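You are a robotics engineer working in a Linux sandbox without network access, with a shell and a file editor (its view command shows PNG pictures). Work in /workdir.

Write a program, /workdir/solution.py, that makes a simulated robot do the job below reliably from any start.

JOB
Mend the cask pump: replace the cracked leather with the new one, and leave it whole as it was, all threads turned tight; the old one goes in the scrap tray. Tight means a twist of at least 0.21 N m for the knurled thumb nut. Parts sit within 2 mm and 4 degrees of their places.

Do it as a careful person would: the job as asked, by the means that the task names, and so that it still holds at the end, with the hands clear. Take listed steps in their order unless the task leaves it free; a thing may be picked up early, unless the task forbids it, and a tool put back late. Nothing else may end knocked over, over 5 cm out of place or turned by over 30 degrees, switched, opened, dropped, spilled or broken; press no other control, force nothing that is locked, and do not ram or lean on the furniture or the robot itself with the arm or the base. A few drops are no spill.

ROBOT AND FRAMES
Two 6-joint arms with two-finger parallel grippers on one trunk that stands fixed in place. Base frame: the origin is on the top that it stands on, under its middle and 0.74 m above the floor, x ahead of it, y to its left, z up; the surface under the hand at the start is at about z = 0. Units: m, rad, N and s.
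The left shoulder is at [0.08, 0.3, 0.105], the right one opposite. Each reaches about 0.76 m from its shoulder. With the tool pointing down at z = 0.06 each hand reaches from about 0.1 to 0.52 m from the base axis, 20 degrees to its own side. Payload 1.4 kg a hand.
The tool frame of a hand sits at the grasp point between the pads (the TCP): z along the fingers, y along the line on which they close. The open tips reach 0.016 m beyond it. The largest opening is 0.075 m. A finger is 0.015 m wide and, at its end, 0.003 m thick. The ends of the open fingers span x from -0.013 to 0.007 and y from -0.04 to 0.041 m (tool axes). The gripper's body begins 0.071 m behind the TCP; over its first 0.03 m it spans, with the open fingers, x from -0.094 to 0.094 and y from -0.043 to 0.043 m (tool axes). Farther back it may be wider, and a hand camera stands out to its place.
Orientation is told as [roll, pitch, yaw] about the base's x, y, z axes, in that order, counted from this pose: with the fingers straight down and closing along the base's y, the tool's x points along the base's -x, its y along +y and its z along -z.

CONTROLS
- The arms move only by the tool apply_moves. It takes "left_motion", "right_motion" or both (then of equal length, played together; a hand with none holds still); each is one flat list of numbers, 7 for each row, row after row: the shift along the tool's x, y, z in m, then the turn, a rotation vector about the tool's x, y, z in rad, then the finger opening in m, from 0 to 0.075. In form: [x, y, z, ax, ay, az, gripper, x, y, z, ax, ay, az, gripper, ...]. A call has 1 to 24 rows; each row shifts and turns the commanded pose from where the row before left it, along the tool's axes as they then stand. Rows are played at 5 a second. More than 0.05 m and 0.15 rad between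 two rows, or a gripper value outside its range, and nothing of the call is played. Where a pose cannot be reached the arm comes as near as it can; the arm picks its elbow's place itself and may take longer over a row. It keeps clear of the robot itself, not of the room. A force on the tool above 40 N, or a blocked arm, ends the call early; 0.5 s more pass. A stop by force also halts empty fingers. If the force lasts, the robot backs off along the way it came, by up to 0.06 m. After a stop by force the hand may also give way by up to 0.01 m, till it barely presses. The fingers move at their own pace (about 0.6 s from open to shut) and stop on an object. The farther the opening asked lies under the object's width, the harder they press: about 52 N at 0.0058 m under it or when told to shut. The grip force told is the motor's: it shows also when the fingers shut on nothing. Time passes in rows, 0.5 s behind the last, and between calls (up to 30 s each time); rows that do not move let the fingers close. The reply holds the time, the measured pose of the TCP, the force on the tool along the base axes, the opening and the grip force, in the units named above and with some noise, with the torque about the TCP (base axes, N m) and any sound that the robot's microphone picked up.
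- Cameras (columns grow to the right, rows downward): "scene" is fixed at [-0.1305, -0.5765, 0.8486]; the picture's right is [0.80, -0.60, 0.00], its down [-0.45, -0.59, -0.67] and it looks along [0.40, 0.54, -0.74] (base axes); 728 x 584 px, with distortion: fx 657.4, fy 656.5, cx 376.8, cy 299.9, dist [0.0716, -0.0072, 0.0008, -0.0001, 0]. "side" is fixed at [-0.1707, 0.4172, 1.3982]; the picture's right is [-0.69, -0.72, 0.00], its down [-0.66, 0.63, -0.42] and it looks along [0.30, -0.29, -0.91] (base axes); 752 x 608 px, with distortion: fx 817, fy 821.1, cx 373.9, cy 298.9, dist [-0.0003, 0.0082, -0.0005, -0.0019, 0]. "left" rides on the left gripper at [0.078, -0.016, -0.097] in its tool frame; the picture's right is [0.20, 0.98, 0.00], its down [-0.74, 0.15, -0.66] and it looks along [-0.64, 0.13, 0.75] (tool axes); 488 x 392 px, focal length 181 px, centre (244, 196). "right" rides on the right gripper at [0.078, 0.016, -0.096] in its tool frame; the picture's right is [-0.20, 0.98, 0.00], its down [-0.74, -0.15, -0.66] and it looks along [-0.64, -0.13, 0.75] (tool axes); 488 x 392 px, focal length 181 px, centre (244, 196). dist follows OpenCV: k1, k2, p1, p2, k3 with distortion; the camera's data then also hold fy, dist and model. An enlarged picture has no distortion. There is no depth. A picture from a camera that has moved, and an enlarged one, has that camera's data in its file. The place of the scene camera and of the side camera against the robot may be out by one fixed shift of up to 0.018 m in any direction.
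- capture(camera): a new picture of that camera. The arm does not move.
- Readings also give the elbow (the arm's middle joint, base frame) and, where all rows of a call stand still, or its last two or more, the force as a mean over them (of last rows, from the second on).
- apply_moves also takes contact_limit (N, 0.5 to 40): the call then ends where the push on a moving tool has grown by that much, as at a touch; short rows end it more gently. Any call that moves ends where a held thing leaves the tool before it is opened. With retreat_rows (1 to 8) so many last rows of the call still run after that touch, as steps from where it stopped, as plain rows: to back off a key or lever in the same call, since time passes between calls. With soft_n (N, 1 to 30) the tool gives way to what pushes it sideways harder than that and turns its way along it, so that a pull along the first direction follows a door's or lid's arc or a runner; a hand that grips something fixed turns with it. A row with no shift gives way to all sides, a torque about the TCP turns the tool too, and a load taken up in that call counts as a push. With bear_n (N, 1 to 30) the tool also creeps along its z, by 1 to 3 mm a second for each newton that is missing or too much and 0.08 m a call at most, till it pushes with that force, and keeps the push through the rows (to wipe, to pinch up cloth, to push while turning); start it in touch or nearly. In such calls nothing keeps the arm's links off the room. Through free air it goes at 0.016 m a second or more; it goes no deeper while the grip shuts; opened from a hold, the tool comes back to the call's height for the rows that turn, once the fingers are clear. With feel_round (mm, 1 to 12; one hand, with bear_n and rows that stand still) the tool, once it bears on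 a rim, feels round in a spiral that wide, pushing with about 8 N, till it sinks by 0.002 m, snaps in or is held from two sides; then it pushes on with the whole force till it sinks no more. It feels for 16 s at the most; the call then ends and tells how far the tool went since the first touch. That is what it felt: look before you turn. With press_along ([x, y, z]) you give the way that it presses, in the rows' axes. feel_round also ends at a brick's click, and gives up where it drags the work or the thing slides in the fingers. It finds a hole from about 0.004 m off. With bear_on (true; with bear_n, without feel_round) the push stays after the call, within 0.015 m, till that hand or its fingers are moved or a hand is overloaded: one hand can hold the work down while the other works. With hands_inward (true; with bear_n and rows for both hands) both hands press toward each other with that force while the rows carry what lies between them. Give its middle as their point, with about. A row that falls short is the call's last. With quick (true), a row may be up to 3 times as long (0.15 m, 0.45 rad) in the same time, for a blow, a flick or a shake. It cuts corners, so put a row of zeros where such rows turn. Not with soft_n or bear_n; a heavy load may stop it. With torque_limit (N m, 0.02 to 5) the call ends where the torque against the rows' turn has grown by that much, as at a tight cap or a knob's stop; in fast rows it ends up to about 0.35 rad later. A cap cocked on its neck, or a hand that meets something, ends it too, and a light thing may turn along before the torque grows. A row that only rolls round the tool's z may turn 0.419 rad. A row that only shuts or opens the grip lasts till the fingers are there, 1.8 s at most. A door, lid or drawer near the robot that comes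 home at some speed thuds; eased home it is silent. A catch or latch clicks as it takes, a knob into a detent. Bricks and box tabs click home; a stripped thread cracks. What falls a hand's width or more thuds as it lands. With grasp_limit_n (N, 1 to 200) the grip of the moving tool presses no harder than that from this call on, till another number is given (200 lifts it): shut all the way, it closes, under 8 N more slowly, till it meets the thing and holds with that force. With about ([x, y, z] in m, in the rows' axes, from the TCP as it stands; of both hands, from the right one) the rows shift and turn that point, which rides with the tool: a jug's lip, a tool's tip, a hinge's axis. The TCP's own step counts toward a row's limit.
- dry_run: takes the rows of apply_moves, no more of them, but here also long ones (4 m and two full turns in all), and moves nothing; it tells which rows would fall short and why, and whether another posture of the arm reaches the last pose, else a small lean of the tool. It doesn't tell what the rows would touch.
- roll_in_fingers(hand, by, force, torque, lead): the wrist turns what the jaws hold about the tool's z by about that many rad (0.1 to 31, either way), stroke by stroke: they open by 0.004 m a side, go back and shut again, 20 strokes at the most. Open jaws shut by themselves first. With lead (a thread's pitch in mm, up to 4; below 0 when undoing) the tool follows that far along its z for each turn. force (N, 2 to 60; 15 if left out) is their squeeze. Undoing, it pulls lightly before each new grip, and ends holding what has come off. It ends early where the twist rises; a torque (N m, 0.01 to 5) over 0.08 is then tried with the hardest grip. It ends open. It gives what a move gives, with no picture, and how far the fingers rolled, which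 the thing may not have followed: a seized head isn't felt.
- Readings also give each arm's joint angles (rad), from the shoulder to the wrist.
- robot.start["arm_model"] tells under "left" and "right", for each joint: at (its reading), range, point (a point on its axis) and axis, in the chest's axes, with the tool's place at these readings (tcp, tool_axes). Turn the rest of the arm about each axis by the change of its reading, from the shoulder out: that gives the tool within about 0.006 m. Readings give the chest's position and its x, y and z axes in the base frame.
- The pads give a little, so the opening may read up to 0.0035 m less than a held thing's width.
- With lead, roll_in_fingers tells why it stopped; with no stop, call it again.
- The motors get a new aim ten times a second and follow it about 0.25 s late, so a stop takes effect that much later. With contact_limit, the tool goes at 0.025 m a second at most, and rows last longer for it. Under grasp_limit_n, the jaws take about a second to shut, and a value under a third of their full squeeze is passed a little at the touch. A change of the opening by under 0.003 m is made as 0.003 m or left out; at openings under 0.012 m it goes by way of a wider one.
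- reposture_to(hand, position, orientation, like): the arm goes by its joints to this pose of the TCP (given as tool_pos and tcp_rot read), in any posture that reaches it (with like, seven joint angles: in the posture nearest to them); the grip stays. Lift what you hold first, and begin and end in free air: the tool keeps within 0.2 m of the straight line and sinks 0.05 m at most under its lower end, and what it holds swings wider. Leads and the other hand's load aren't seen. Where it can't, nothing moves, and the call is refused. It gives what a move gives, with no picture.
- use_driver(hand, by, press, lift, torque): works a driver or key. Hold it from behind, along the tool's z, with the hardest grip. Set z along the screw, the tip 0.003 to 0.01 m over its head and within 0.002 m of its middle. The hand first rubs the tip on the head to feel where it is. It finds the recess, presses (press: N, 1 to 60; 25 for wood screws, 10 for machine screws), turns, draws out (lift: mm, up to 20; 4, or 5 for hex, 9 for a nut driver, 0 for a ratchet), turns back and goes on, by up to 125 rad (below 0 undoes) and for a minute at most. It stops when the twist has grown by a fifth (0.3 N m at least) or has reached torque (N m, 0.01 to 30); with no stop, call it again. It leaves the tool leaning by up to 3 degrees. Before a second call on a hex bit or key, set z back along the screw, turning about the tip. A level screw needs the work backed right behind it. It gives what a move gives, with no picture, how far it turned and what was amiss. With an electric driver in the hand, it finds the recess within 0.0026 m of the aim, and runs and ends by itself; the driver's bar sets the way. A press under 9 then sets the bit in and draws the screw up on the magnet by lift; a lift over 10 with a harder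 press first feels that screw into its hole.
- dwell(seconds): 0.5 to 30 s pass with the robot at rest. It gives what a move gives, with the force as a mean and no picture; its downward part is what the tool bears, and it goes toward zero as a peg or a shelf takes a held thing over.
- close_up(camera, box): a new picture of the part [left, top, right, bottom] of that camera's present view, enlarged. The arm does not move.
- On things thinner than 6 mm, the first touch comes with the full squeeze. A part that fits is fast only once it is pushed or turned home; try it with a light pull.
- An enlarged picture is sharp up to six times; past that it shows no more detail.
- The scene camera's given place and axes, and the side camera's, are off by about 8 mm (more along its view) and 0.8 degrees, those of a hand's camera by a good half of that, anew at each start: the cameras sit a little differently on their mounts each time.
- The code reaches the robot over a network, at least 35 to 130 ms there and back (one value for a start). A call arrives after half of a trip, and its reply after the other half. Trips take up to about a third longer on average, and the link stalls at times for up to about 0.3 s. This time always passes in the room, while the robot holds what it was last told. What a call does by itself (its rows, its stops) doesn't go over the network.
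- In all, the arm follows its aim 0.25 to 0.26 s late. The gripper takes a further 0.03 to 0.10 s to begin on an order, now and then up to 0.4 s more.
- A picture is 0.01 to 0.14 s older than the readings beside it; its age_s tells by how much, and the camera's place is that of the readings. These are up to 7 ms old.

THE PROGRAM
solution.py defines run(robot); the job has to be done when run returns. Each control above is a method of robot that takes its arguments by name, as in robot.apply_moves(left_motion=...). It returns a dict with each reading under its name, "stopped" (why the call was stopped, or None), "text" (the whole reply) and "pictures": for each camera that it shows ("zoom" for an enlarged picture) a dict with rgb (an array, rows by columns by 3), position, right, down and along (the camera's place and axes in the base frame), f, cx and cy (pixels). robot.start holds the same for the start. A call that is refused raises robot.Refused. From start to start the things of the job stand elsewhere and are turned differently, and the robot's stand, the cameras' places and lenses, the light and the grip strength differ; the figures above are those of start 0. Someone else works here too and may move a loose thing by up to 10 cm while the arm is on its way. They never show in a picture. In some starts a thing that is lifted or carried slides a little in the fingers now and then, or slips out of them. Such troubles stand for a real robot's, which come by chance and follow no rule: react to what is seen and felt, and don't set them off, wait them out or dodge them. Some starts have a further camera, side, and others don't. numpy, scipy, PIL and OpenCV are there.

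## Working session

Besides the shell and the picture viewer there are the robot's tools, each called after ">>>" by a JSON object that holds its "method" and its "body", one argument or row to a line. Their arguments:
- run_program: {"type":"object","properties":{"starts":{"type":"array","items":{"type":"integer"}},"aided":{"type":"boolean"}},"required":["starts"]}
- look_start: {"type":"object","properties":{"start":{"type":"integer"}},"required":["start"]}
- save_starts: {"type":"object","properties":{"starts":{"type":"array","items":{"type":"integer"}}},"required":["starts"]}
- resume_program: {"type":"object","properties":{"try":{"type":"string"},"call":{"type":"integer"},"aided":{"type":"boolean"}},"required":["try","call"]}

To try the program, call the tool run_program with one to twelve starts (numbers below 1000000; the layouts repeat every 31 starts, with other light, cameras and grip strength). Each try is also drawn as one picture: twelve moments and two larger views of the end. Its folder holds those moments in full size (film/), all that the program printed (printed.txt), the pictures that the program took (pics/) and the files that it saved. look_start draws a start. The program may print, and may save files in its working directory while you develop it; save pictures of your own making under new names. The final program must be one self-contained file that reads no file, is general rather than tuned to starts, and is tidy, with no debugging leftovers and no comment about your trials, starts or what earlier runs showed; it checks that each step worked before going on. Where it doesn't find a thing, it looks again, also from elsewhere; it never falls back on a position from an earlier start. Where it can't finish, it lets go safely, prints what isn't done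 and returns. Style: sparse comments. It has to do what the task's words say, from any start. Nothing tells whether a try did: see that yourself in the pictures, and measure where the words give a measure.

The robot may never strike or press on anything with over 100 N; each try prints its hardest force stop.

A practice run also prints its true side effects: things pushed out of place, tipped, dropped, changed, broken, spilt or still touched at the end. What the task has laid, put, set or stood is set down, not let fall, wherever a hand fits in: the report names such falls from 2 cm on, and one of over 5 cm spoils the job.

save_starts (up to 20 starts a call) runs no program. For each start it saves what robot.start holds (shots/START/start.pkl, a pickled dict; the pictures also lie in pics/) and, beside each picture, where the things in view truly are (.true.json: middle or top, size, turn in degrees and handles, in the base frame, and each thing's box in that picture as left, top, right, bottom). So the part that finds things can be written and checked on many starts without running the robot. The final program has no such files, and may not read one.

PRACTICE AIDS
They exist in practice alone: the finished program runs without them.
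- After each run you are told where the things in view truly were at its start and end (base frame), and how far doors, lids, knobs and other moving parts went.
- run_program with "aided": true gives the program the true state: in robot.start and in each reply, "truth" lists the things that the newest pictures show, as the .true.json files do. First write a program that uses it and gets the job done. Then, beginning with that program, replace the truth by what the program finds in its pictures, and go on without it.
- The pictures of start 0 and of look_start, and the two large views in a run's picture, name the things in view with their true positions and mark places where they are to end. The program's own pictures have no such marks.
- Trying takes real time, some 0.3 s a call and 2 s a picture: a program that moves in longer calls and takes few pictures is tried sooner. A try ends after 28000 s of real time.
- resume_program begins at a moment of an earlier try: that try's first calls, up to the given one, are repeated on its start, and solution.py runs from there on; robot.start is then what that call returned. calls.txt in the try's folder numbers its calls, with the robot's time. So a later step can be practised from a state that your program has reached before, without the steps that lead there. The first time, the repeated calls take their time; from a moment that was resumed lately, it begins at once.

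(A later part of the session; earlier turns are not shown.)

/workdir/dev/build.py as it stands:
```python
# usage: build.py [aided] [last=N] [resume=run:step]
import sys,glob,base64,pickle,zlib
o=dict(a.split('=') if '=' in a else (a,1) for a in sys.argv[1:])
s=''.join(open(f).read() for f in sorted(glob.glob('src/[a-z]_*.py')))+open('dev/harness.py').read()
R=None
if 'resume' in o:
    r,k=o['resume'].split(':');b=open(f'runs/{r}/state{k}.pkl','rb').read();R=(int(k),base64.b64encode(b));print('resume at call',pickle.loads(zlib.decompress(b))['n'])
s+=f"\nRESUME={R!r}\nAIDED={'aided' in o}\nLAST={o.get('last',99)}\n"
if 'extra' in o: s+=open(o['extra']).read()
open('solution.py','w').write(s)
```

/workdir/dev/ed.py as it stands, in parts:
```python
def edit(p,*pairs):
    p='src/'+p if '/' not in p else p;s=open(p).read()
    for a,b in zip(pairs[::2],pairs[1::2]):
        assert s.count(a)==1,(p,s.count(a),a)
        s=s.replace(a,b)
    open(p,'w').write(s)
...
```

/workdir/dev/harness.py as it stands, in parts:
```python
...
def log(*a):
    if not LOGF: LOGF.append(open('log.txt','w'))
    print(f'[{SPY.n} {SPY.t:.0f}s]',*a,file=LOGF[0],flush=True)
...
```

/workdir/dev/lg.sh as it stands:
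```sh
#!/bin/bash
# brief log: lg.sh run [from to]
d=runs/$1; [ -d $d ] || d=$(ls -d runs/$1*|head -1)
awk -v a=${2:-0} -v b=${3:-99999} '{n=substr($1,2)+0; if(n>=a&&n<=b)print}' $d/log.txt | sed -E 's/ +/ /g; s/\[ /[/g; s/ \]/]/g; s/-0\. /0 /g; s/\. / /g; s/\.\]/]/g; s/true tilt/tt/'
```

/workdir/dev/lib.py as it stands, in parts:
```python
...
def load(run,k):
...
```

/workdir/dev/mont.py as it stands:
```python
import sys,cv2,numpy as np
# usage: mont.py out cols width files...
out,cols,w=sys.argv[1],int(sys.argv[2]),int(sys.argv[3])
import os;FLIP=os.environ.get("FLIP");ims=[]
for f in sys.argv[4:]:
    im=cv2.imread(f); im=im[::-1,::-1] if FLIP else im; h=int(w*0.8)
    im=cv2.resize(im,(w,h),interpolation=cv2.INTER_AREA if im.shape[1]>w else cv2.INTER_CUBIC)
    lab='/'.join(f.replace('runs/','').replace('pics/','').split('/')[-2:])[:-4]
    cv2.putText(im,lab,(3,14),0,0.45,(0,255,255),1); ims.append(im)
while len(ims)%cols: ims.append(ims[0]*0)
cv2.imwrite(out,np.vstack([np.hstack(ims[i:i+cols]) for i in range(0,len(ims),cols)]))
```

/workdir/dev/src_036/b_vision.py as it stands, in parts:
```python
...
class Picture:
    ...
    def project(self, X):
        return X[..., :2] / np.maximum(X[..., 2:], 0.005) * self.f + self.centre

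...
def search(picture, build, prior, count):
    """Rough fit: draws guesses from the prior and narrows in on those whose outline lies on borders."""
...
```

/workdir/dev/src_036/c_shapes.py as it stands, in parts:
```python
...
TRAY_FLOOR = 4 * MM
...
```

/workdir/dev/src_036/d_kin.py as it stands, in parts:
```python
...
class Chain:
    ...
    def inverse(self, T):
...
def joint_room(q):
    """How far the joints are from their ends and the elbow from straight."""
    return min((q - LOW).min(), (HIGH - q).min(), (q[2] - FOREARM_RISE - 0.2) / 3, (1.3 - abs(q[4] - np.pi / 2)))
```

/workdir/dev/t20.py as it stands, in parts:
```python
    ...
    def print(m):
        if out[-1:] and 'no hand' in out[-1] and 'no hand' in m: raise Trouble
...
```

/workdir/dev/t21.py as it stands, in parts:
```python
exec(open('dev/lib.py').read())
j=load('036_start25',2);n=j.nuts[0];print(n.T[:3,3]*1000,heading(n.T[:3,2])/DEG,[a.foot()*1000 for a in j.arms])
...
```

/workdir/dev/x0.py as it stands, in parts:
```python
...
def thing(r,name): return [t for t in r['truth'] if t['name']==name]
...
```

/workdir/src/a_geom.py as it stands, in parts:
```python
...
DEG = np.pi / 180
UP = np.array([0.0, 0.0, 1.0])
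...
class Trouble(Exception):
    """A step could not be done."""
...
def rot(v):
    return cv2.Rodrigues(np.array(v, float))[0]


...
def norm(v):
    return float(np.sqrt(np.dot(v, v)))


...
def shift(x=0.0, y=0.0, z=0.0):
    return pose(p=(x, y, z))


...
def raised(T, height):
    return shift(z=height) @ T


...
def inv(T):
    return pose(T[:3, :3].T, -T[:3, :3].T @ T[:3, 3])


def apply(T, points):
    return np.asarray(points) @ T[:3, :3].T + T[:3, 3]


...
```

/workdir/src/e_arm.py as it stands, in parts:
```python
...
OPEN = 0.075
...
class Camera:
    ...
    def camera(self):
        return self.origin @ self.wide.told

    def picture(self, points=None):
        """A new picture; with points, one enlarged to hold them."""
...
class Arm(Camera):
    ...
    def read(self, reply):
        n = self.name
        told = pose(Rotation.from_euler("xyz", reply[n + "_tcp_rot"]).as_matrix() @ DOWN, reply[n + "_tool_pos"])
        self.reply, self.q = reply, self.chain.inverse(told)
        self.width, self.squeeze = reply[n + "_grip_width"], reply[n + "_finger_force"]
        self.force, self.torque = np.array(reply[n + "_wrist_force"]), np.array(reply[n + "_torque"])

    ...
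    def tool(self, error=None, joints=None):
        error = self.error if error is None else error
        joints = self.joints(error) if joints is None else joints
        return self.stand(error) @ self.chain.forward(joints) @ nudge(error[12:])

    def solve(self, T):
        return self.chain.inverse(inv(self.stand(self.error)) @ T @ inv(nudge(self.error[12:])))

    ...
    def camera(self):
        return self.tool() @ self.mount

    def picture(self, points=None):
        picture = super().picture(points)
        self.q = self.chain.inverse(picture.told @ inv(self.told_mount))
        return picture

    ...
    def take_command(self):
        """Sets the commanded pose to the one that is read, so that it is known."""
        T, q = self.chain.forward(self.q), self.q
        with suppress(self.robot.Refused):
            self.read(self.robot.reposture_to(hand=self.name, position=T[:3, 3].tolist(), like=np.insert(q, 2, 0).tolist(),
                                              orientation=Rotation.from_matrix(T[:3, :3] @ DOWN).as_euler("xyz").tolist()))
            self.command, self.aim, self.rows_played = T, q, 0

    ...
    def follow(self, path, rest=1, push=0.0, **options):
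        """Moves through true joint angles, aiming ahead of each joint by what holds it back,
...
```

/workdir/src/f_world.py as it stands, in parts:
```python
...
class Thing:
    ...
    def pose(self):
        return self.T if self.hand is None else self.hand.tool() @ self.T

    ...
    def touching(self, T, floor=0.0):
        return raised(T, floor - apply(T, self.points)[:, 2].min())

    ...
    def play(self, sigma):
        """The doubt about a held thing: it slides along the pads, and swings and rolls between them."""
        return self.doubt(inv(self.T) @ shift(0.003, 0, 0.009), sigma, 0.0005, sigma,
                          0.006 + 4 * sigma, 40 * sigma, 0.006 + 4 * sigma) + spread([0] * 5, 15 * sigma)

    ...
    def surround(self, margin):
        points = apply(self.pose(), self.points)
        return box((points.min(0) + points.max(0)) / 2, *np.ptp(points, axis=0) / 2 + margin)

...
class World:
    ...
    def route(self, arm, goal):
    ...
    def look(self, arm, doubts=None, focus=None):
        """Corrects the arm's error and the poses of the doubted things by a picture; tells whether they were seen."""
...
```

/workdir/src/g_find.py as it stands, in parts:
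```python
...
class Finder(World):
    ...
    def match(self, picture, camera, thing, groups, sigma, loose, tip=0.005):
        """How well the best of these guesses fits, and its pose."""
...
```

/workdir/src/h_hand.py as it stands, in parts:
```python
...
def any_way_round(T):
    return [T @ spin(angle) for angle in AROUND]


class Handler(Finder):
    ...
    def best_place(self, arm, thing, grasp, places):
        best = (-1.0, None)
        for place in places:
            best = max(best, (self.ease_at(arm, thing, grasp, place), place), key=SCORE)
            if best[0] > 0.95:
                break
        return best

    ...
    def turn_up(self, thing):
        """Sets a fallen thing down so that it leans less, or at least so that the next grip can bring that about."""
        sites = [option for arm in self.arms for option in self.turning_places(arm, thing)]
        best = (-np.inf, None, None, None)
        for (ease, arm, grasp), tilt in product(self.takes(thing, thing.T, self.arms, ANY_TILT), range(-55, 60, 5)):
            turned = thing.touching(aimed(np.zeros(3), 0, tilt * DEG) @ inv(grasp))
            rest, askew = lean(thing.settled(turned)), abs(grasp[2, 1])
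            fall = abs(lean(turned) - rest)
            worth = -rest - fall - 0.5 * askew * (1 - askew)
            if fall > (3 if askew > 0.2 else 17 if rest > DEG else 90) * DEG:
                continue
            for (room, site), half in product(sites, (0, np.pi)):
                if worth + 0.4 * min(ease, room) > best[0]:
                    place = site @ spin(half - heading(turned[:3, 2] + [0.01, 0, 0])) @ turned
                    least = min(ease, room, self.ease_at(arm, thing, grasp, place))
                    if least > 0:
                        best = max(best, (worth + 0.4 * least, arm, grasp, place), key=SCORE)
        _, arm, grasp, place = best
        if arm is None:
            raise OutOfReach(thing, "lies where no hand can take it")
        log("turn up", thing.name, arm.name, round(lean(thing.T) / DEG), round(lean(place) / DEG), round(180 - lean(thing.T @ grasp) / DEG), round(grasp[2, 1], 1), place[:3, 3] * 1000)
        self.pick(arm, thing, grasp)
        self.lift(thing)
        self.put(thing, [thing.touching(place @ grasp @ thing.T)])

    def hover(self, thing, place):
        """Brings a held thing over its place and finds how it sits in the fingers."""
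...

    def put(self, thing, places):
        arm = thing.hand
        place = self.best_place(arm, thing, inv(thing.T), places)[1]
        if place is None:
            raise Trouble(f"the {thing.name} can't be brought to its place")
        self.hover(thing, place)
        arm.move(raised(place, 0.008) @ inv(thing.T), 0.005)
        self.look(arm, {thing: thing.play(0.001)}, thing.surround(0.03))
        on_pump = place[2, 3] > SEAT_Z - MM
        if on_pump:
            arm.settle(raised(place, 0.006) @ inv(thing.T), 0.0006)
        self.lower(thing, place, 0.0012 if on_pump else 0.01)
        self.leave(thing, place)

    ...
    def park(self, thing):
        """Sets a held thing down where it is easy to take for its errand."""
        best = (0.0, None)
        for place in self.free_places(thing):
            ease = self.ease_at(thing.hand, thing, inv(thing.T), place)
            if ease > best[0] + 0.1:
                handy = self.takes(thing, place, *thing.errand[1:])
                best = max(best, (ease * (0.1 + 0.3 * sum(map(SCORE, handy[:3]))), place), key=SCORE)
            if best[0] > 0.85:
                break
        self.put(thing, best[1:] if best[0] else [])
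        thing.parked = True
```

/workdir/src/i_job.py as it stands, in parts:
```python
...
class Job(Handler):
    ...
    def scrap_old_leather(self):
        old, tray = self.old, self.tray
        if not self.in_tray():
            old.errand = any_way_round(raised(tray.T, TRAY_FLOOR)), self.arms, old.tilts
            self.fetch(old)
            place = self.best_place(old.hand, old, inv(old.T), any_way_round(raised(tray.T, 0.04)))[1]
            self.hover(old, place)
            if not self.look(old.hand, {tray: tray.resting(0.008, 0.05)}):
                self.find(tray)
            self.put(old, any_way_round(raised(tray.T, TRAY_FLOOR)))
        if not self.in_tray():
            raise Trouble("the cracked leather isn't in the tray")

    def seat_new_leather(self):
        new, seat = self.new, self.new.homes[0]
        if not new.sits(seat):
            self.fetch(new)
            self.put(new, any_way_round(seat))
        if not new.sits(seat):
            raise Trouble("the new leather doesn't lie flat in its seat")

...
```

```bash
cd /workdir && cat > dev/sl.sh <<'EOF'
#!/bin/bash
# short log
dev/lg.sh "$@" | grep -v "match.*none" | awk '!($3=="match" && $0~/ q0\.[0-4]/)' | sed -E 's/^\[([0-9]+) [0-9]+s\]/\1/; s/ from \[[^]]*\]//; s/ d\[[^]]*\]//; s/(q[0-9.]+\/[0-9]+) \[[^]]*\] \|/\1/; s/.persist:[0-9]+., //; s/:[0-9]{3,4}//g; s/'"'"'//g' | cut -c1-${W:-150} | uniq
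EOF
chmod +x dev/sl.sh; dev/sl.sh 037_start20 750 1240 | head -120
```

```text
751 DROP nut [-20.7 63.1 130]
751 TROUBLE the nut was dropped [go]
753 look l OK q0.95/173 [-1.8 -0.9 -0.3] 
758 match nut q0.69 at [64.9 173.6 0] lean 0 yaw -0 
762 match nut q0.52 at [-1.9 -34.2 83.9] lean 90 yaw -161 
765 match nut q0.56 at [65.9 172.9 16.4] lean 180 yaw -179 
770 match nut q0.65 at [63.6 173.6 16] lean 180 yaw -179 
770 turn up nut left 180 95 45 0.0 [-12.4 297.5 15.3]
772 look l OK q0.87/98 nut q0.74/84 at[65.3 172.3 17.1] lean 180.0
774 look l OK q0.92/104 nut q0.70/118 at[65.3 172.1 17.1] lean 180.0
776 look l OK q0.86/80 nut q0.88/94 at[65.2 172.6 17.1] lean 180.0
785 STOP left stopped in row 17 (left hand): the held thing left the tool; the commanded pose is now the measured one []
786 TROUBLE the nut slipped out [go, set_aside, shunt, turn_up, put, hover, travel, follow, send, lose]
792 match nut q0.66 at [32.5 277.5 17.2] lean 180 yaw 180 err[-0.5 1.5 -0.3] tt 180
794 match nut q0.60 at [33.5 276.5 16.3] lean 180 yaw -179 err[0.5 0.5 -1.2] tt 180
797 match nut q0.64 at [32.4 277.6 -2.2] lean 0 yaw -1 err[-0.6 1.6 -2.7] tt 180
797 take nut left 0.94 -14 30
799 look l FAIL q0.00/0 nut q0.44/77 at[29.8 278.8 0] lean 0.0 err[-3.2 2.8 -0.5] tt 180
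800 look l FAIL q0.00/0 nut q0.45/99 at[30.5 278.6 0] lean 0.0 err[-2.5 2.6 -0.5] tt 180
800 TROUBLE the nut isnt where it should be [go, set_aside, shunt, <genexpr>, take, pick, check, check_place]
803 match nut q0.65 at [32.1 276.9 0] lean 0 yaw -0 err[-0.9 0.9 -0.5] tt 180
805 match nut q0.58 at [33.6 276.6 16.2] lean 180 yaw -180 err[0.6 0.6 -1.3] tt 180
807 match nut q0.82 at [32.9 280.5 17.3] lean 180 yaw 179 err[-0.1 4.5 -0.2] tt 180
807 turn up nut left 180 95 45 0.0 [-12.4 297.5 15.3]
809 look l OK q0.00/0 nut q0.75/76 at[35.2 282.2 17.1] lean 180.0 err[2.2 6.2 -0.4] tt 180
811 look l OK q0.00/0 nut q0.63/110 at[35.1 281.9 17.1] lean 180.0 err[2.1 5.9 -0.4] tt 180
813 look l OK q0.00/0 nut q0.83/98 at[34.5 281.1 17.1] lean 180.0 err[1.5 5.1 -0.4] tt 180
824 look l FAIL q0.00/0 nut q0.49/49 at[-13.3 298.2 26.4] lean 92.9 err[-3.4 2.2 -3] tt 97
825 look l FAIL q0.00/0 nut q0.54/92 at[-13.3 297.1 27.4] lean 96.3 err[-3.5 1.1 -2.5] tt 97
827 look l FAIL q0.00/0 nut q0.53/73 at[-13.5 298.5 20.4] lean 96.2 err[-3.7 2.4 -2.6] tt 97
828 lowered nut [0.7 -1.6 -2.6 -8.6 5.7 0.2] [-2.1 -3.3 6.2]
833 look l OK q0.00/0 nut q0.60/100 at[-10.4 294.9 13.9] lean 90.0 err[-3.3 2.1 0.9] tt 90
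833 turn up nut left 90 3 42 0.0 [-8.7 307.6 0.5]
837 look l OK q0.00/0 nut q0.78/59 at[-9.6 297.6 13.9] lean 90.0 err[-2.4 4.8 0.9] tt 90
839 look l OK q0.00/0 nut q0.80/87 at[-9.8 298.1 13.9] lean 90.0 err[-2.6 5.3 0.9] tt 90
841 look l OK q0.00/0 nut q0.67/89 at[-9.5 297.6 13.9] lean 89.9 err[-2.3 4.8 0.9] tt 90
851 look l OK q0.00/0 nut q0.81/52 at[-8.5 307.8 10] lean 3.6 err[-0.3 3.3 1.5] tt 5
853 look l OK q0.00/0 nut q0.59/74 at[-7.4 310.3 8] lean 4.0 err[-0.2 3.9 1.5] tt 5
854 lowered nut [0.6 0.7 0.4 2.3 1.3 0.5] [-0.9 -1.4 4.9]
859 look l OK q0.00/0 nut q0.94/105 at[-7.6 311.8 0.2] lean 0.1 err[-1.6 4.8 -0.3] tt 0
859 take nut left 0.93 65 18
861 look l OK q0.00/0 nut q0.87/71 at[-4.1 310.4 0.2] lean 0.1 err[1.9 3.4 -0.3] tt 0
863 look l OK q0.00/0 nut q0.88/95 at[-4.8 310.7 0.2] lean 0.1 err[1.2 3.7 -0.3] tt 0
865 look l OK q0.00/0 nut q0.96/107 at[-5 310.9 0.2] lean 0.1 err[1 3.9 -0.3] tt 0
874 look l OK q0.00/0 nut q0.79/86 at[40.1 326.2 13.6] lean 0.2 err[1.1 3.2 1.1] tt 0
876 look l OK q0.00/0 nut q0.93/89 at[38.9 326.8 7.6] lean 0.5 err[0 3.8 1.1] tt 1
877 lowered nut [-1 0.2 0.4 1.8 9.3 0.3] [-1.7 0.3 7]
883 look l OK q0.00/0 nut q0.85/99 at[39.2 327.1 0.1] lean 0.0 err[1.2 4.1 -0.4] tt 0
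883 RECOVERED
883 take nut left 0.9 105 45
885 look l OK q0.00/0 nut q0.88/60 at[39.4 329.6 0.1] lean 0.0 err[1.4 6.6 -0.4] tt 0
887 look l OK q0.00/0 nut q0.82/83 at[38.7 330.4 0.2] lean 0.1 err[0.7 7.4 -0.3] tt 0
889 look l OK q0.00/0 nut q0.91/93 at[38.6 330.1 0.2] lean 0.1 err[0.6 7.1 -0.3] tt 0
897 DROP nut [-2.3 69.3 108.8]
897 TROUBLE the nut was dropped [go]
899 look l OK q0.95/174 [-1.6 -0.7 -0.5] 
904 match nut q0.87 at [-4.7 154.5 17.2] lean 180 yaw 179 err[0.3 1.5 -0.3] tt 180
906 match nut q0.61 at [-4 154 16.4] lean 180 yaw -180 err[1 1 -1.1] tt 180
912 match nut q0.57 at [-6.7 153 16] lean 180 yaw 179 err[-1.7 0 -1.5] tt 180
916 match nut q0.81 at [-4.8 154.4 17.1] lean 180 yaw 179 err[0.2 1.4 -0.4] tt 180
921 match nut q0.56 at [-4 154 16.3] lean 180 yaw -179 err[1 1 -1.2] tt 180
924 match nut q0.52 at [-6 153.7 16.7] lean 180 yaw -180 err[-1 0.7 -0.8] tt 180
928 match nut q0.71 at [-7.2 156.2 16.2] lean 180 yaw 180 err[-2.2 3.2 -1.3] tt 180
933 match nut q0.87 at [-4.7 154.5 17.1] lean 180 yaw 179 err[0.3 1.5 -0.4] tt 180
935 match nut q0.60 at [-4 154 16.3] lean 180 yaw -180 err[1 1 -1.2] tt 180
941 match nut q0.52 at [-6.5 154.1 16.4] lean 180 yaw 180 err[-1.5 1.1 -1.1] tt 180
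952 match nut q0.82 at [-4.8 154.4 17.1] lean 180 yaw 179 err[0.2 1.4 -0.4] tt 180
957 match nut q0.56 at [-4 154 16.4] lean 180 yaw -180 err[1 1 -1.1] tt 180
960 match nut q0.55 at [-6.2 154 16.8] lean 180 yaw 179 err[-1.2 1 -0.7] tt 180
966 match nut q0.70 at [-6.8 154.1 16.7] lean 180 yaw 180 err[-1.8 1.1 -0.8] tt 180
968 match nut q0.82 at [-4.8 154.4 17.2] lean 180 yaw 179 err[0.2 1.5 -0.3] tt 180
970 match nut q0.61 at [-4 154 16.3] lean 180 yaw -180 err[1 1 -1.2] tt 180
976 match nut q0.55 at [-5.9 153.8 15.9] lean 180 yaw 180 err[-0.9 0.8 -1.6] tt 180
986 match nut q0.83 at [-4.8 154.4 17.1] lean 180 yaw 180 err[0.2 1.4 -0.4] tt 180
990 match nut q0.57 at [-4 154 16.4] lean 180 yaw -180 err[1 1 -1.1] tt 180
994 match nut q0.56 at [-6.2 153.5 16.8] lean 180 yaw 180 err[-1.2 0.5 -0.7] tt 180
1002 match nut q0.83 at [0.9 156.9 16.6] lean 180 yaw 180 err[5.9 3.9 -0.9] tt 180
1004 match nut q0.85 at [-4.7 154.5 17.2] lean 180 yaw 179 err[0.3 1.5 -0.3] tt 180
1014 match nut q0.56 at [-6 153.5 16.1] lean 180 yaw -180 err[-1 0.5 -1.4] tt 180
1024 match nut q0.83 at [-4.8 154.4 17.1] lean 180 yaw 180 err[0.2 1.4 -0.4] tt 180
1032 match nut q0.53 at [-6.3 154 16.2] lean 180 yaw -179 err[-1.3 1 -1.3] tt 180
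1040 match nut q0.86 at [-4.7 154.5 17.1] lean 180 yaw 179 err[0.3 1.5 -0.4] tt 180
1043 match nut q0.62 at [-4 154 16.4] lean 180 yaw -180 err[0.9 1 -1.1] tt 180
1049 match nut q0.55 at [-6.3 153.6 16.2] lean 180 yaw 178 err[-1.3 0.6 -1.3] tt 180
1059 match nut q0.82 at [-4.8 154.4 17.2] lean 180 yaw 179 err[0.2 1.4 -0.3] tt 180
1067 match nut q0.58 at [-6 153.8 16.5] lean 180 yaw -180 err[-1 0.8 -1] tt 180
1067 TROUBLE the nut cant be found [find, candidates]
1070 match nut q0.83 at [-4.8 154.5 17.1] lean 180 yaw 180 err[0.2 1.5 -0.4] tt 180
1075 match nut q0.64 at [-4.1 153.9 16.4] lean 180 yaw -179 err[0.9 0.9 -1.1] tt 180
1078 match nut q0.60 at [-7.1 153.3 16] lean 180 yaw -180 err[-2.1 0.3 -1.5] tt 180
1087 match nut q0.59 at [-3.9 154 16.3] lean 180 yaw -180 err[1.1 1 -1.2] tt 180
1093 match nut q0.80 at [-6 153.3 16.4] lean 180 yaw -180 err[-1 0.3 -1.1] tt 180
1096 match nut q0.82 at [-4.8 154.4 17.1] lean 180 yaw 179 err[0.2 1.5 -0.4] tt 180
1099 match nut q0.61 at [-4.2 153.8 16.6] lean 180 yaw -179 err[0.8 0.8 -0.9] tt 180
1104 match nut q0.65 at [-6 153.4 16.1] lean 180 yaw 180 err[-1 0.4 -1.4] tt 180
1104 turn up nut left 180 95 45 0.0 [-12.4 297.5 15.3]
1106 look l FAIL q0.96/103 nut q0.35/66 at[1.7 146.6 17.1] lean 180.0 err[6.7 -6.4 -0.4] tt 180
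1107 look l OK q0.97/149 nut q0.68/105 at[-4 153.1 17.1] lean 180.0 err[1 0.1 -0.4] tt 180
1109 look l OK q0.96/128 nut q0.56/103 at[-3.8 153 17.1] lean 180.0 err[1.2 0 -0.4] tt 180
1111 look l OK q0.88/115 nut q0.82/96 at[-4.2 153 17.1] lean 180.0 err[0.8 0 -0.4] tt 180
1119 STOP left stopped in row 8 (left hand): the held thing left the tool; the commanded pose is now the measured one []
1120 TROUBLE the nut slipped out [go, set_aside, shunt, turn_up, put, hover, travel, follow, send, lose]
1126 match nut q0.83 at [15.5 175.9 17.1] lean 180 yaw 179 
1129 match nut q0.58 at [16.2 175.3 16.3] lean 180 yaw 180 
1134 match nut q0.54 at [17.4 176.6 16.5] lean 180 yaw -179 
1137 match nut q0.65 at [-78.8 319 13.3] lean 90 yaw -37 
1146 match nut q0.73 at [18.4 177.8 16.6] lean 180 yaw -179 
1150 match nut q0.82 at [15.5 175.9 17.2] lean 180 yaw 179 
1153 match nut q0.59 at [16.1 175.2 16.5] lean 180 yaw 179 
1158 match nut q0.64 at [17 176.7 16.5] lean 180 yaw -180 
1158 turn up nut left 180 95 45 0.0 [-12.4 297.5 15.3]
1160 look l OK q0.85/111 nut q0.72/80 at[16.2 175.3 17.1] lean 180.0
1162 look l OK q0.95/39 nut q0.58/108 at[16.4 174.5 17.1] lean 180.0
1164 look l OK q0.00/0 nut q0.83/93 at[16 175.3 17] lean 180.0
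1171 STOP left stopped in row 19 (left hand): the held thing left the tool; the commanded pose is now the measured one []
1172 TROUBLE the nut slipped out [go, set_aside, shunt, turn_up, put, hover, travel, follow, send, lose]
1178 match nut q0.63 at [47.8 287.8 0] lean 0 yaw -0 err[-1.2 0.8 -0.5] tt 180
1180 match nut q0.63 at [49.3 287.6 16.2] lean 180 yaw -179 err[0.3 0.6 -1.3] tt 180
1184 match nut q0.80 at [48.8 290.3 17.1] lean 180 yaw -179 err[-0.2 3.3 -0.4] tt 180
1184 turn up nut left 180 95 45 0.0 [-12.4 297.5 15.3]
```

```bash
cd /workdir && dev/sl.sh 037_start20 1185 1300 | head -24; R=runs/037_start20; python dev/mont.py /tmp/m.png 4 380 $R/fit0776.jpg $R/fit0811.jpg $R/fit1109.jpg $R/fit1111.jpg $R/fit0825.jpg $R/match0912.jpg $R/match0906.jpg $R/match0797.jpg
```

```text
1186 look l OK q1.00/45 nut q0.65/83 at[53.9 286.5 17.1] lean 180.0 err[4.9 -0.5 -0.4] tt 180
1188 look l FAIL q0.00/0 nut q0.41/119 at[53.1 287.2 17.1] lean 180.0 err[4.1 0.2 -0.4] tt 180
1189 look l FAIL q0.00/0 nut q0.39/164 at[52.5 287.7 17.1] lean 179.9 err[3.6 0.7 -0.4] tt 180
1189 TROUBLE the nut isnt where it should be [go, set_aside, shunt, turn_up, pick, check, check_place]
1189 FAILED
1190 take nut right 0.97 89 45
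1192 look r OK q0.99/77 nut q0.88/64 at[92.8 -196.9 -0.1] lean 0.0 err[1.9 1.1 -0.6] tt 0
1194 look r OK q1.00/25 nut q0.85/88 at[92.1 -197.8 0.1] lean 0.1 err[1.1 0.2 -0.4] tt 0
1196 look r OK q0.00/0 nut q0.95/93 at[91.4 -198.1 -0] lean 0.1 err[0.4 -0.1 -0.5] tt 0
1207 TEXT [heard: thud]
1207 DROP nut [41.3 -118.8 103.1]
1207 TROUBLE the nut was dropped [go]
1214 match nut q0.60 at [146.2 -193 17] lean 180 yaw 179 err[1.2 0 -0.5] tt 180
1220 match nut q0.60 at [145.4 -193 16.4] lean 180 yaw 180 err[0.4 0 -1.1] tt 180
1224 match nut q0.70 at [146 -196.5 16.5] lean 180 yaw 180 err[1 -3.5 -1] tt 180
1224 turn up nut right 180 95 45 0.0 [61.7 -402.4 15.3]
1226 look r OK q0.00/0 nut q0.75/83 at[143.7 -194.4 17] lean 180.0 err[-1.3 -1.4 -0.5] tt 180
1228 look r OK q0.00/0 nut q0.62/114 at[143.1 -194.6 16.9] lean 180.0 err[-1.9 -1.6 -0.6] tt 180
1230 look r OK q0.00/0 nut q0.80/91 at[143.4 -194.2 16.9] lean 179.9 err[-1.6 -1.2 -0.6] tt 180
1234 TROUBLE the nut cant be brought to its place [go, set_aside, shunt, turn_up, put]
1234 TROUBLE the nut cant be brought to its place [free_hands, park, put]
1234 FAILED
1234 STEP 3 stand_back cpu 295
1235 ALL DONE
```

View /tmp/m.png

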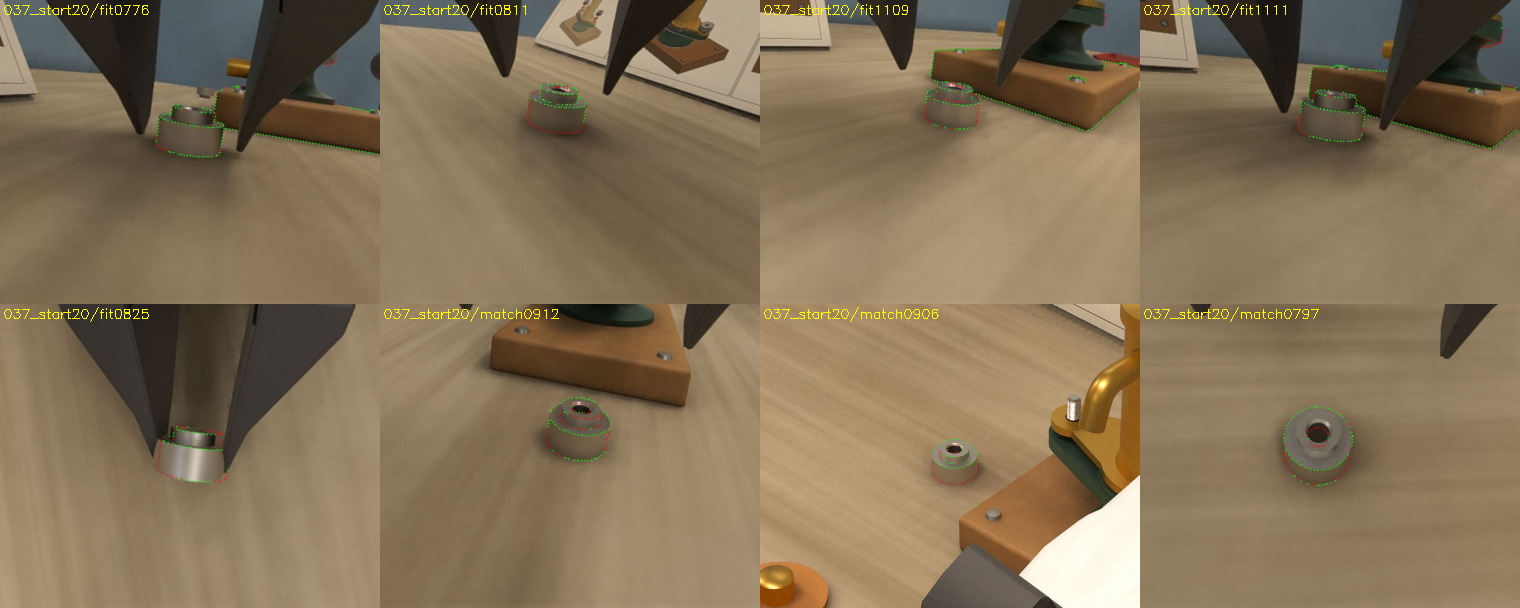

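```bash
cd /workdir && head -3 runs/037_start20/calls.txt; sed -n '768,787p' runs/037_start20/calls.txt | cut -c1-40 | tr '\n' ';'; cat > /tmp/x.py <<'EOF'

def st(job):
    def t():
        SPY.n=770
        for a in job.arms: a.picture();a.width=OPEN;a.aim=a.q;a.take_command()
        n=job.nuts[0];n.T=shift(.0636,.1736,.017)@pose(rot([0,np.pi,0]));n.parked=False
        tr=job.travel
        def travel(arm,T):
            if not arm.held: return tr(arm,T)
            path=job.route(arm,arm.solve(T));path=path[:2]+path[2:-2:2]+path[-2:]
            for k in range(0,len(path),4):
                log('w',arm.width,arm.squeeze,arm.force,arm.tool()[:3,3]*1000)
                job.look(arm,{n:n.play(.002)},n.surround(.02))
                arm.follow(path[k:k+4],rest=0)
        job.travel=travel
        job.turn_up(n)
    return [0,0,t]
Job.steps=st
EOF
python dev/build.py resume=036_start20:2 extra=/tmp/x.py
```

```text
1 0.9 s reposture_to
2 0.9 s close_up
3 1.8 s reposture_to
768 1070.5 s close_up;769 1075.7 s apply_moves;770 1075.8 s close_up;771 1082.2 s apply_moves;772 1082.3 s close_up;773 1084.0 s apply_moves;774 1084.1 s close_up;775 1086.0 s apply_moves;776 1086.1 s close_up;777 1087.2 s apply_moves;778 1088.1 s apply_moves;779 1089.1 s apply_moves;780 1090.1 s apply_moves;781 1091.1 s apply_moves;782 1092.1 s apply_moves;783 1093.5 s apply_moves;784 1095.3 s apply_moves;785 1099.6 s apply_moves;786 1100.4 s reposture_to;787 1101.4 s apply_moves;resume at call 734
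```

>>> {"method": "resume_program", "body": {
  "try": "037_start20",
  "call": 770,
  "aided": true
}}

```text
start 20: the program ran to its end; ended at 1095 s after 14 calls; force stops 0; side effects: cp nut1 is still touched; picture: runs/038_start20/film.png
truly, at the start (base frame, m): new leather middle [0.145, 0.144, 0.01], turned 171.0 degrees; pump barrel middle [0.289, 0.0, 0.151], turned -90.0 degrees; knurled thumb nut middle [0.307, 0.064, 0.089], turned -90.0 degrees; knurled thumb nut middle [0.307, -0.064, 0.089], turned -90.0 degrees; scrap top [0.267, -0.27, 0.004], turned -90.0 degrees; scrap tray middle [0.267, -0.27, 0.011], turned -90.0 degrees; leaflet middle [0.584, 0.324, 0.133], turned -93.0 degrees
truly, at the end (base frame, m): new leather middle [0.145, 0.144, 0.01], turned 171.0 degrees; pump barrel middle [0.289, 0.0, 0.151], turned -90.0 degrees; knurled thumb nut middle [0.348, 0.176, 0.019], turned -129.0 degrees; knurled thumb nut middle [0.398, -0.198, 0.009], turned 97.0 degrees; scrap top [0.267, -0.27, 0.004], turned -90.0 degrees; leaflet middle [0.584, 0.324, 0.133], turned -93.0 degrees; scrap tray middle [0.267, -0.27, 0.011], turned -90.0 degrees
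Held up: the nut can't be brought to its place.
Held up: the nut can't be brought to its place.
Held up: the nut can't be brought to its place.
Held up: the nut can't be brought to its place.
Held up: the nut can't be brought to its place.
Held up: the nut can't be brought to its place.
Held up: the nut can't be brought to its place.
Held up: the nut can't be brought to its place.
Held up: the nut can't be brought to its place.
Held up: the nut can't be brought to its place.
Held up: the nut can't be brought to its place.
Held up: the nut can't be brought to its place.
GAVE UP Trouble("the nut can't be brought to its place")
```

```bash
cd /workdir && cat > /tmp/e.py <<'EOF'
exec(open('dev/ed.py').read())
edit('h_hand.py','''    def put(self, thing, places):
        arm = thing.hand
        place = self.best_place(arm, thing, inv(thing.T), places)[1]
        if place is None:
            raise Trouble(f"the {thing.name} can't be brought to its place")
        self.hover''','''    def turned_for(self, thing, place):
        """The place for a held round thing, turned so that the hand gets there most easily."""
        place = self.best_place(thing.hand, thing, inv(thing.T), any_way_round(place))[1]
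        if place is None:
            raise Trouble(f"the {thing.name} can't be brought to its place")
        return place

    def put(self, thing, place):
        arm = thing.hand
        self.hover''','self.put(thing, [thing.touching(place @ grasp @ thing.T)])','self.put(thing, thing.touching(place @ grasp @ thing.T))',
'''        self.put(thing, best[1:] if best[0] else [])
''','''        if best[1] is None:
            raise Trouble(f"there is no place for the {thing.name}")
        self.put(thing, best[1])
''')
edit('i_job.py','''            place = self.best_place(old.hand, old, inv(old.T), any_way_round(raised(tray.T, 0.04)))[1]
            self.hover(old, place)
''','''            self.hover(old, self.turned_for(old, raised(tray.T, 0.04)))
''','self.put(old, any_way_round(raised(tray.T, TRAY_FLOOR)))','self.put(old, self.turned_for(old, raised(tray.T, TRAY_FLOOR)))',
'self.put(new, any_way_round(seat))','self.put(new, self.turned_for(new, seat))')
EOF
grep -q turned_for src/h_hand.py || python /tmp/e.py; python dev/build.py resume=036_start20:2 extra=/tmp/x.py
```

```text
resume at call 734
```

>>> {"method": "resume_program", "body": {
  "try": "037_start20",
  "call": 770,
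  "aided": true
}}

```text
start 20: the program ran to its end; ended at 1117 s after 41 calls; force stops 0; side effects: none; picture: runs/039_start20/film.png
truly, at the start (base frame, m): new leather middle [0.145, 0.144, 0.01], turned 171.0 degrees; pump barrel middle [0.289, 0.0, 0.151], turned -90.0 degrees; knurled thumb nut middle [0.307, 0.064, 0.089], turned -90.0 degrees; knurled thumb nut middle [0.307, -0.064, 0.089], turned -90.0 degrees; scrap top [0.267, -0.27, 0.004], turned -90.0 degrees; scrap tray middle [0.267, -0.27, 0.011], turned -90.0 degrees; leaflet middle [0.584, 0.324, 0.133], turned -93.0 degrees
truly, at the end (base frame, m): new leather middle [0.145, 0.144, 0.01], turned 171.0 degrees; pump barrel middle [0.289, 0.0, 0.151], turned -90.0 degrees; knurled thumb nut middle [0.301, 0.303, 0.013], turned 167.0 degrees; knurled thumb nut middle [0.398, -0.198, 0.009], turned 97.0 degrees; scrap top [0.267, -0.27, 0.004], turned -90.0 degrees; scrap tray middle [0.267, -0.27, 0.011], turned -90.0 degrees; leaflet middle [0.584, 0.324, 0.133], turned -93.0 degrees
ALL DONE
```

```bash
cd /workdir && dev/lg.sh 039_start20 | sed -E 's/^\[([0-9]+) [0-9]+s\]/\1/; s/(q[0-9.]+\/[0-9]+) \[[^]]*\] \|/\1/' | cut -c1-150; R=runs/039_start20; python dev/mont.py /tmp/m.png 4 380 $(ls $R/fit*.jpg | sed -n '4p;6p;9p;12p')
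```

```text
734 STEP 2 t cpu 1
774 turn up nut left 180 95 45 0.0 [-12.4 297.5 15.3]
776 look l OK q0.92/166 nut q0.73/82 d[22.4 1.3 0 0 -0.1 -2.5] at[41.2 174.9 17] lean 180.0
778 look l OK q0.82/88 nut q0.71/109 d[-0.3 -0.4 0 -0.1 -0.1 9.5] at[41.5 174.4 17] lean 180.0
780 look l OK q0.82/71 nut q0.76/94 d[0.4 0.1 -0.1 0.1 -0.1 11.5] at[41.1 174.5 17.1] lean 180.0
787 w 0.025 56.2 [0.3 0.5 -1.5] [43 177.7 27.7]
788 look l FAIL q0.94/96 nut q0.22/74 d[-0.7 -1.5 -4.5 -74.3 46.2 -2.2] at[41.4 171.9 34.9] lean 174.9 err[-1 -3.5 5.4] tt 179
789 w 0.025 56.0 [-0.1 0.2 -1.8] [55.8 180 50.6]
790 look l OK q0.98/90 nut q0.91/133 d[-0.7 4.3 0.4 -22.5 -16.4 9.3] at[52.9 179 53] lean 169.7 err[-2.2 -0.7 1.7] tt 170
791 w 0.025 55.5 [-0.9 1.4 -1.8] [58.8 198.9 81.2]
792 look l OK q1.00/67 nut q0.91/100 d[0 0.1 0 -3.4 -0.9 4.1] at[56.9 198.1 85.9] lean 152.9 err[-2.3 -1.5 1.3] tt 153
793 w 0.025 56.4 [-1.2 1 -1.6] [49 245.1 99.8]
794 look l OK q0.00/16 nut q0.82/94 d[0 0 0 -2.9 1.5 0.5] at[49.6 248.5 103.3] lean 127.4 err[-1.1 0.8 1.1] tt 128
795 w 0.025 56.2 [-0.3 1.4 -1.2] [46.4 287.7 148.7]
796 look l OK q0.00/0 nut q0.84/122 d[0.1 0.1 0 -2.1 0.9 0.2] at[44.7 287.4 151.5] lean 101.4 err[-1.2 1.1 0.9] tt 102
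797 w 0.025 55.9 [0.2 0 0.1] [19.3 288.7 74.3]
798 look l OK q0.00/0 nut q0.78/108 d[0 0 0 1.3 -0.6 0.2] at[17.6 286.5 75.8] lean 97.0 err[-2.3 0.3 0.8] tt 98
800 look l OK q0.00/0 nut q0.60/50 d[-0.1 -0.1 0.2 -15.6 10.3 0.4] at[-11.9 293.9 30.5] lean 93.3 err[-2.8 -0.2 1] tt 95
800 w 0.025 56.1 [0.1 -0.8 0.5] [-11 295.5 28.7]
801 look l OK q0.00/0 nut q0.70/105 d[0 0.1 -0.1 10.4 -6.5 -0] at[-12 293.7 30.4] lean 94.0 err[-3 -0.3 0.8] tt 95
803 look l OK q0.00/0 nut q0.73/49 d[0 0 0.1 -10.3 6.7 0.3] at[-14.2 296.1 27.7] lean 94.8 err[-2.5 1.1 2] tt 97
805 look l OK q0.00/0 nut q0.78/63 d[0.1 0.1 -0.1 10.2 -6.2 -0.2] at[-13.8 296.2 22.8] lean 95.7 err[-3 1.2 1] tt 97
806 lowered nut [2.8 -1.5 3 -0.8 -4.7 -5.6] [0.1 -3 11.8]
806 lowered nut [2.8 -1.5 3 -0.8 -4.7 -5.6] [0.1 -3 11.8]
811 look l OK q0.00/0 nut q0.67/94 d[-1.2 0.7 -2.2 50.3 83.3 0] at[-11.7 296 13.9] lean 90.0 err[-3.7 1.3 0.9] tt 90
811 ALL DONE
```

View /tmp/m.png

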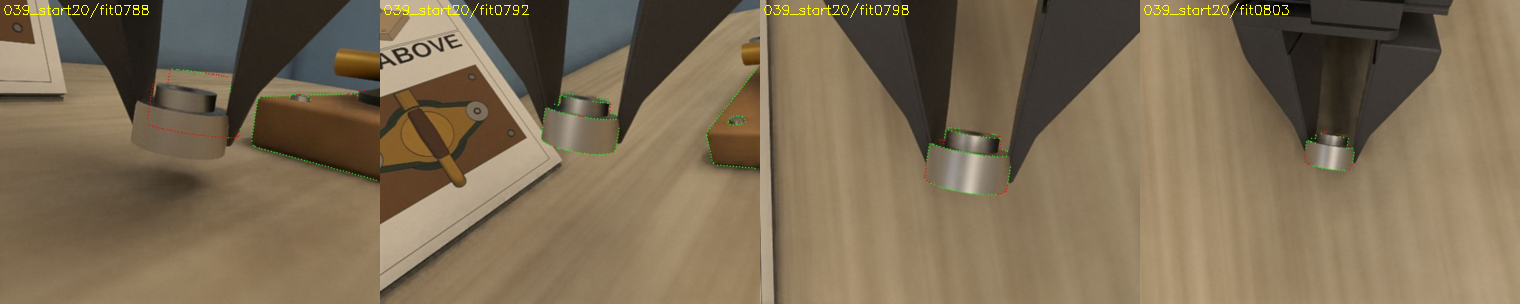

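```bash
cd /workdir && python - <<'EOF'
import re,glob
for f in sorted(glob.glob('runs/03[67]_*/log.txt')):
    L=open(f).read().split('\n');o=[]
    for i,l in enumerate(L):
        if 'take nut' in l:
            c=[x for x in L[i+1:i+8] if ' look ' in x]
            n=[int(re.match(r'\[(\d+)',x)[1]) for x in c]
            k=[j for j in range(1,len(c)) if n[j]-n[j-1]>4]
            if k:
                x=c[k[0]];o.append(('F' if 'FAIL' in x else '')+re.search(r'nut (q[\d.]+)',x)[1]+' '+' '.join(re.search(r' d\[([^\]]*)',x)[1].split()[:5])+' az'+l.split()[-2])
    print(f[5:16],' | '.join(o))
EOF
```

```text
036_start1/ 
036_start10 q0.90 -0.2 -0.3 0.5 4.9 0.2 az-94 | q0.80 -0.6 -0.1 0.4 1.6 -8.7 az1
036_start12 q0.95 -0.2 0.4 -0.1 -0.7 -1.2 az-73 | q0.97 -0.9 -0.2 1.1 3.1 -8.1 az8
036_start14 
036_start19 q0.78 0.3 0.5 -0.9 1.4 -0.2 az-105 | q0.96 -1. -0.1 -0.5 -0.6 -5. az-1
036_start2/ q0.95 -0.2 -0.1 0.4 -1.4 1.4 az-165 | q0.89 -0.3 -0. -0.5 0.6 -0.7 az42
036_start20 q0.97 -0.2 -0.1 0.6 -0.3 8.3 az-179 | q1.00 -1. 2.3 -0.3 -4.8 -19.4 az44
036_start25 
036_start26 q0.98 -0.1 -0.6 0.4 -3.9 -0.7 az-97 | q0.88 -0.2 -0.4 -0.3 8.9 -5.1 az56
036_start29 q0.80 -0.2 -0. -0.8 0.2 -2. az-117 | q0.94 -0.3 0.1 -1.2 -0.4 -1.3 az41
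036_start5/ q0.92 -0.1 0.2 -0.8 4.9 -1.5 az-96 | q0.80 -0.1 -0.5 0.6 0.3 1.6 az43
036_start6/ q0.72 0.7 0.2 -1.2 74.1 -2.3 az-105 | q0.77 0.4 -0.5 -0.1 -3.2 -1.4 az101Traceback (most recent call last):
  File "<stdin>", line 10, in <module>
TypeError: 'NoneType' object is not subscriptable
```

```bash
cd /workdir && ls runs/037_start20/pics | head -8 | tr '\n' ' '; ls runs/037_start20/pics | wc -l; cat runs/037_start20/pics/010_zoom.json | tr -d ' \n' | cut -c1-600; echo; awk '$4=="close_up"||$4=="capture"{n++} END{print n}' runs/037_start20/calls.txt; awk '$1>734&&($4=="close_up"||$4=="capture"){n++} END{print n}' runs/037_start20/calls.txt; ls runs/037_start20/pics/*.png | sort -V | tail -1; for r in runs/03[05679]_*; do echo -n "$r $(grep -c 'match nut from' $r/log.txt); "; done
```

```text
1000_zoom.json 1000_zoom.png 1001_zoom.json 1001_zoom.png 1002_zoom.json 1002_zoom.png 1004_zoom.json 1004_zoom.png 606

412
302
runs/037_start20/pics/1298_zoom.png
runs/030_start0 0; runs/030_start25 0; runs/030_start3 9; runs/030_start8 0; runs/035_start15 4; runs/035_start2 0; runs/035_start25 44; runs/035_start3 0; runs/036_start1 885; runs/036_start10 3; runs/036_start12 0; runs/036_start14 19; runs/036_start19 0; runs/036_start2 0; runs/036_start20 0; runs/036_start25 134; runs/036_start26 0; runs/036_start29 0; runs/036_start5 0; runs/036_start6 0; runs/037_start20 194; runs/039_start20 0; cat: runs/037_start20/pics/010_zoom.json: No such file or directory
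```

```bash
cd /workdir && cat > dev/nutset.py <<'EOF'
# builds dev/nutset.pkl from the match lines of old runs
exec(open('dev/lib.py').read())
import re,os
out=[]
for run,base,k in (('037_start20','036_start20',2),('036_start1','036_start1',1),('036_start25','036_start25',2),('035_start25','035_start25',1),('035_start15','035_start15',2),('030_start3','030_start3',5),('036_start10','036_start10',6)):
    try: j=load(base,k)
    except Exception as e: print(run,e);continue
    C=pickle.loads(zlib.decompress(open(f'runs/{base}/state{k}.pkl','rb').read()))['C']
    calls=[int(l.split()[0]) for l in open(f'runs/{run}/calls.txt') if l.split()[3] in('close_up','capture')]
    pics=sorted(glob.glob(f'runs/{run}/pics/*.png'),key=lambda f:int(os.path.basename(f).split('_')[0]))
    m=dict(zip(calls[::-1],pics[::-1]));seen=set()
    for l in open(f'runs/{run}/log.txt'):
        if 'match nut from' not in l or 'err[' not in l: continue
        n=int(re.match(r'\[(\d+)',l)[1]);v=[np.array(x.split(),float)/1000 for x in re.findall(r'\[([-\d. e+]*)\]',l[l.index('match'):])]
        q=float(re.search(r' q([\d.]+)',l)[1]);le,ya=map(float,re.search(r'lean (\S+) yaw (\S+)',l).groups());tt=float(l.split()[-1])
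        key=tuple(np.round(np.r_[v[0]/.03,v[1][:2]/.015]).astype(int))
        if key in seen: continue
        seen.add(key)
        d=json.load(open(m[n][:-3]+'json'));d['rgb']=cv2.imread(m[n])[...,::-1];p=Picture(d);cams=[c.camera() for c in j.cameras]
        for a in j.arms: a.q=a.aim=a.chain.inverse(p.told@inv(a.told_mount));cams.append(a.camera())
        i=int(np.argmin([norm(c[:3,3]-v[0])+(.05 if i>=len(j.cameras) and joint_room(j.arms[i-len(j.cameras)].q)<0 else 0) for i,c in enumerate(cams)]));c=cams[i]
        if norm(c[:3,3]-v[0])>.02: continue
        c[:3,3]=v[0]
        out.append(dict(run=run,n=n,file=m[n],camera=c,at=v[1],err=v[2],q=q,lean=le,tt=tt,hand=i>=len(j.cameras),things=[t.T for t in j.things]))
    print(run,len(out),sum(norm(o['err'])<.015 for o in out))
pickle.dump(out,open('dev/nutset.pkl','wb'))
T=[]
for o in out:
    if norm(o['err'])<.015:
        d=json.load(open(o['file'][:-3]+'json'));d['rgb']=cv2.imread(o['file']);p=Picture(d);X=apply(inv(o['camera']),o['at']+UP*.008*np.cos(o['lean']*DEG));uv=p.project(X);r=.03*p.f/X[2]
        im=cv2.resize(cv2.getRectSubPix(p.rgb,(int(2*r),int(2*r)),tuple(uv.tolist())),(150,150),interpolation=cv2.INTER_CUBIC);cv2.putText(im,f"{o['run'][:3]} {o['n']} {o['q']}",(2,12),0,.4,(0,255,255));T.append(im)
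T+=[T[0]*0]*(-len(T)%9);cv2.imwrite('/tmp/m.png',np.vstack([np.hstack(T[i:i+9]) for i in range(0,len(T),9)]))
EOF
export OMP_NUM_THREADS=1 OPENBLAS_NUM_THREADS=1; python dev/nutset.py
```

```text
037_start20 104 19
036_start1 311 24
036_start25 368 32
035_start25 408 43
035_start15 412 45
030_start3 421 47
036_start10 424 50
```

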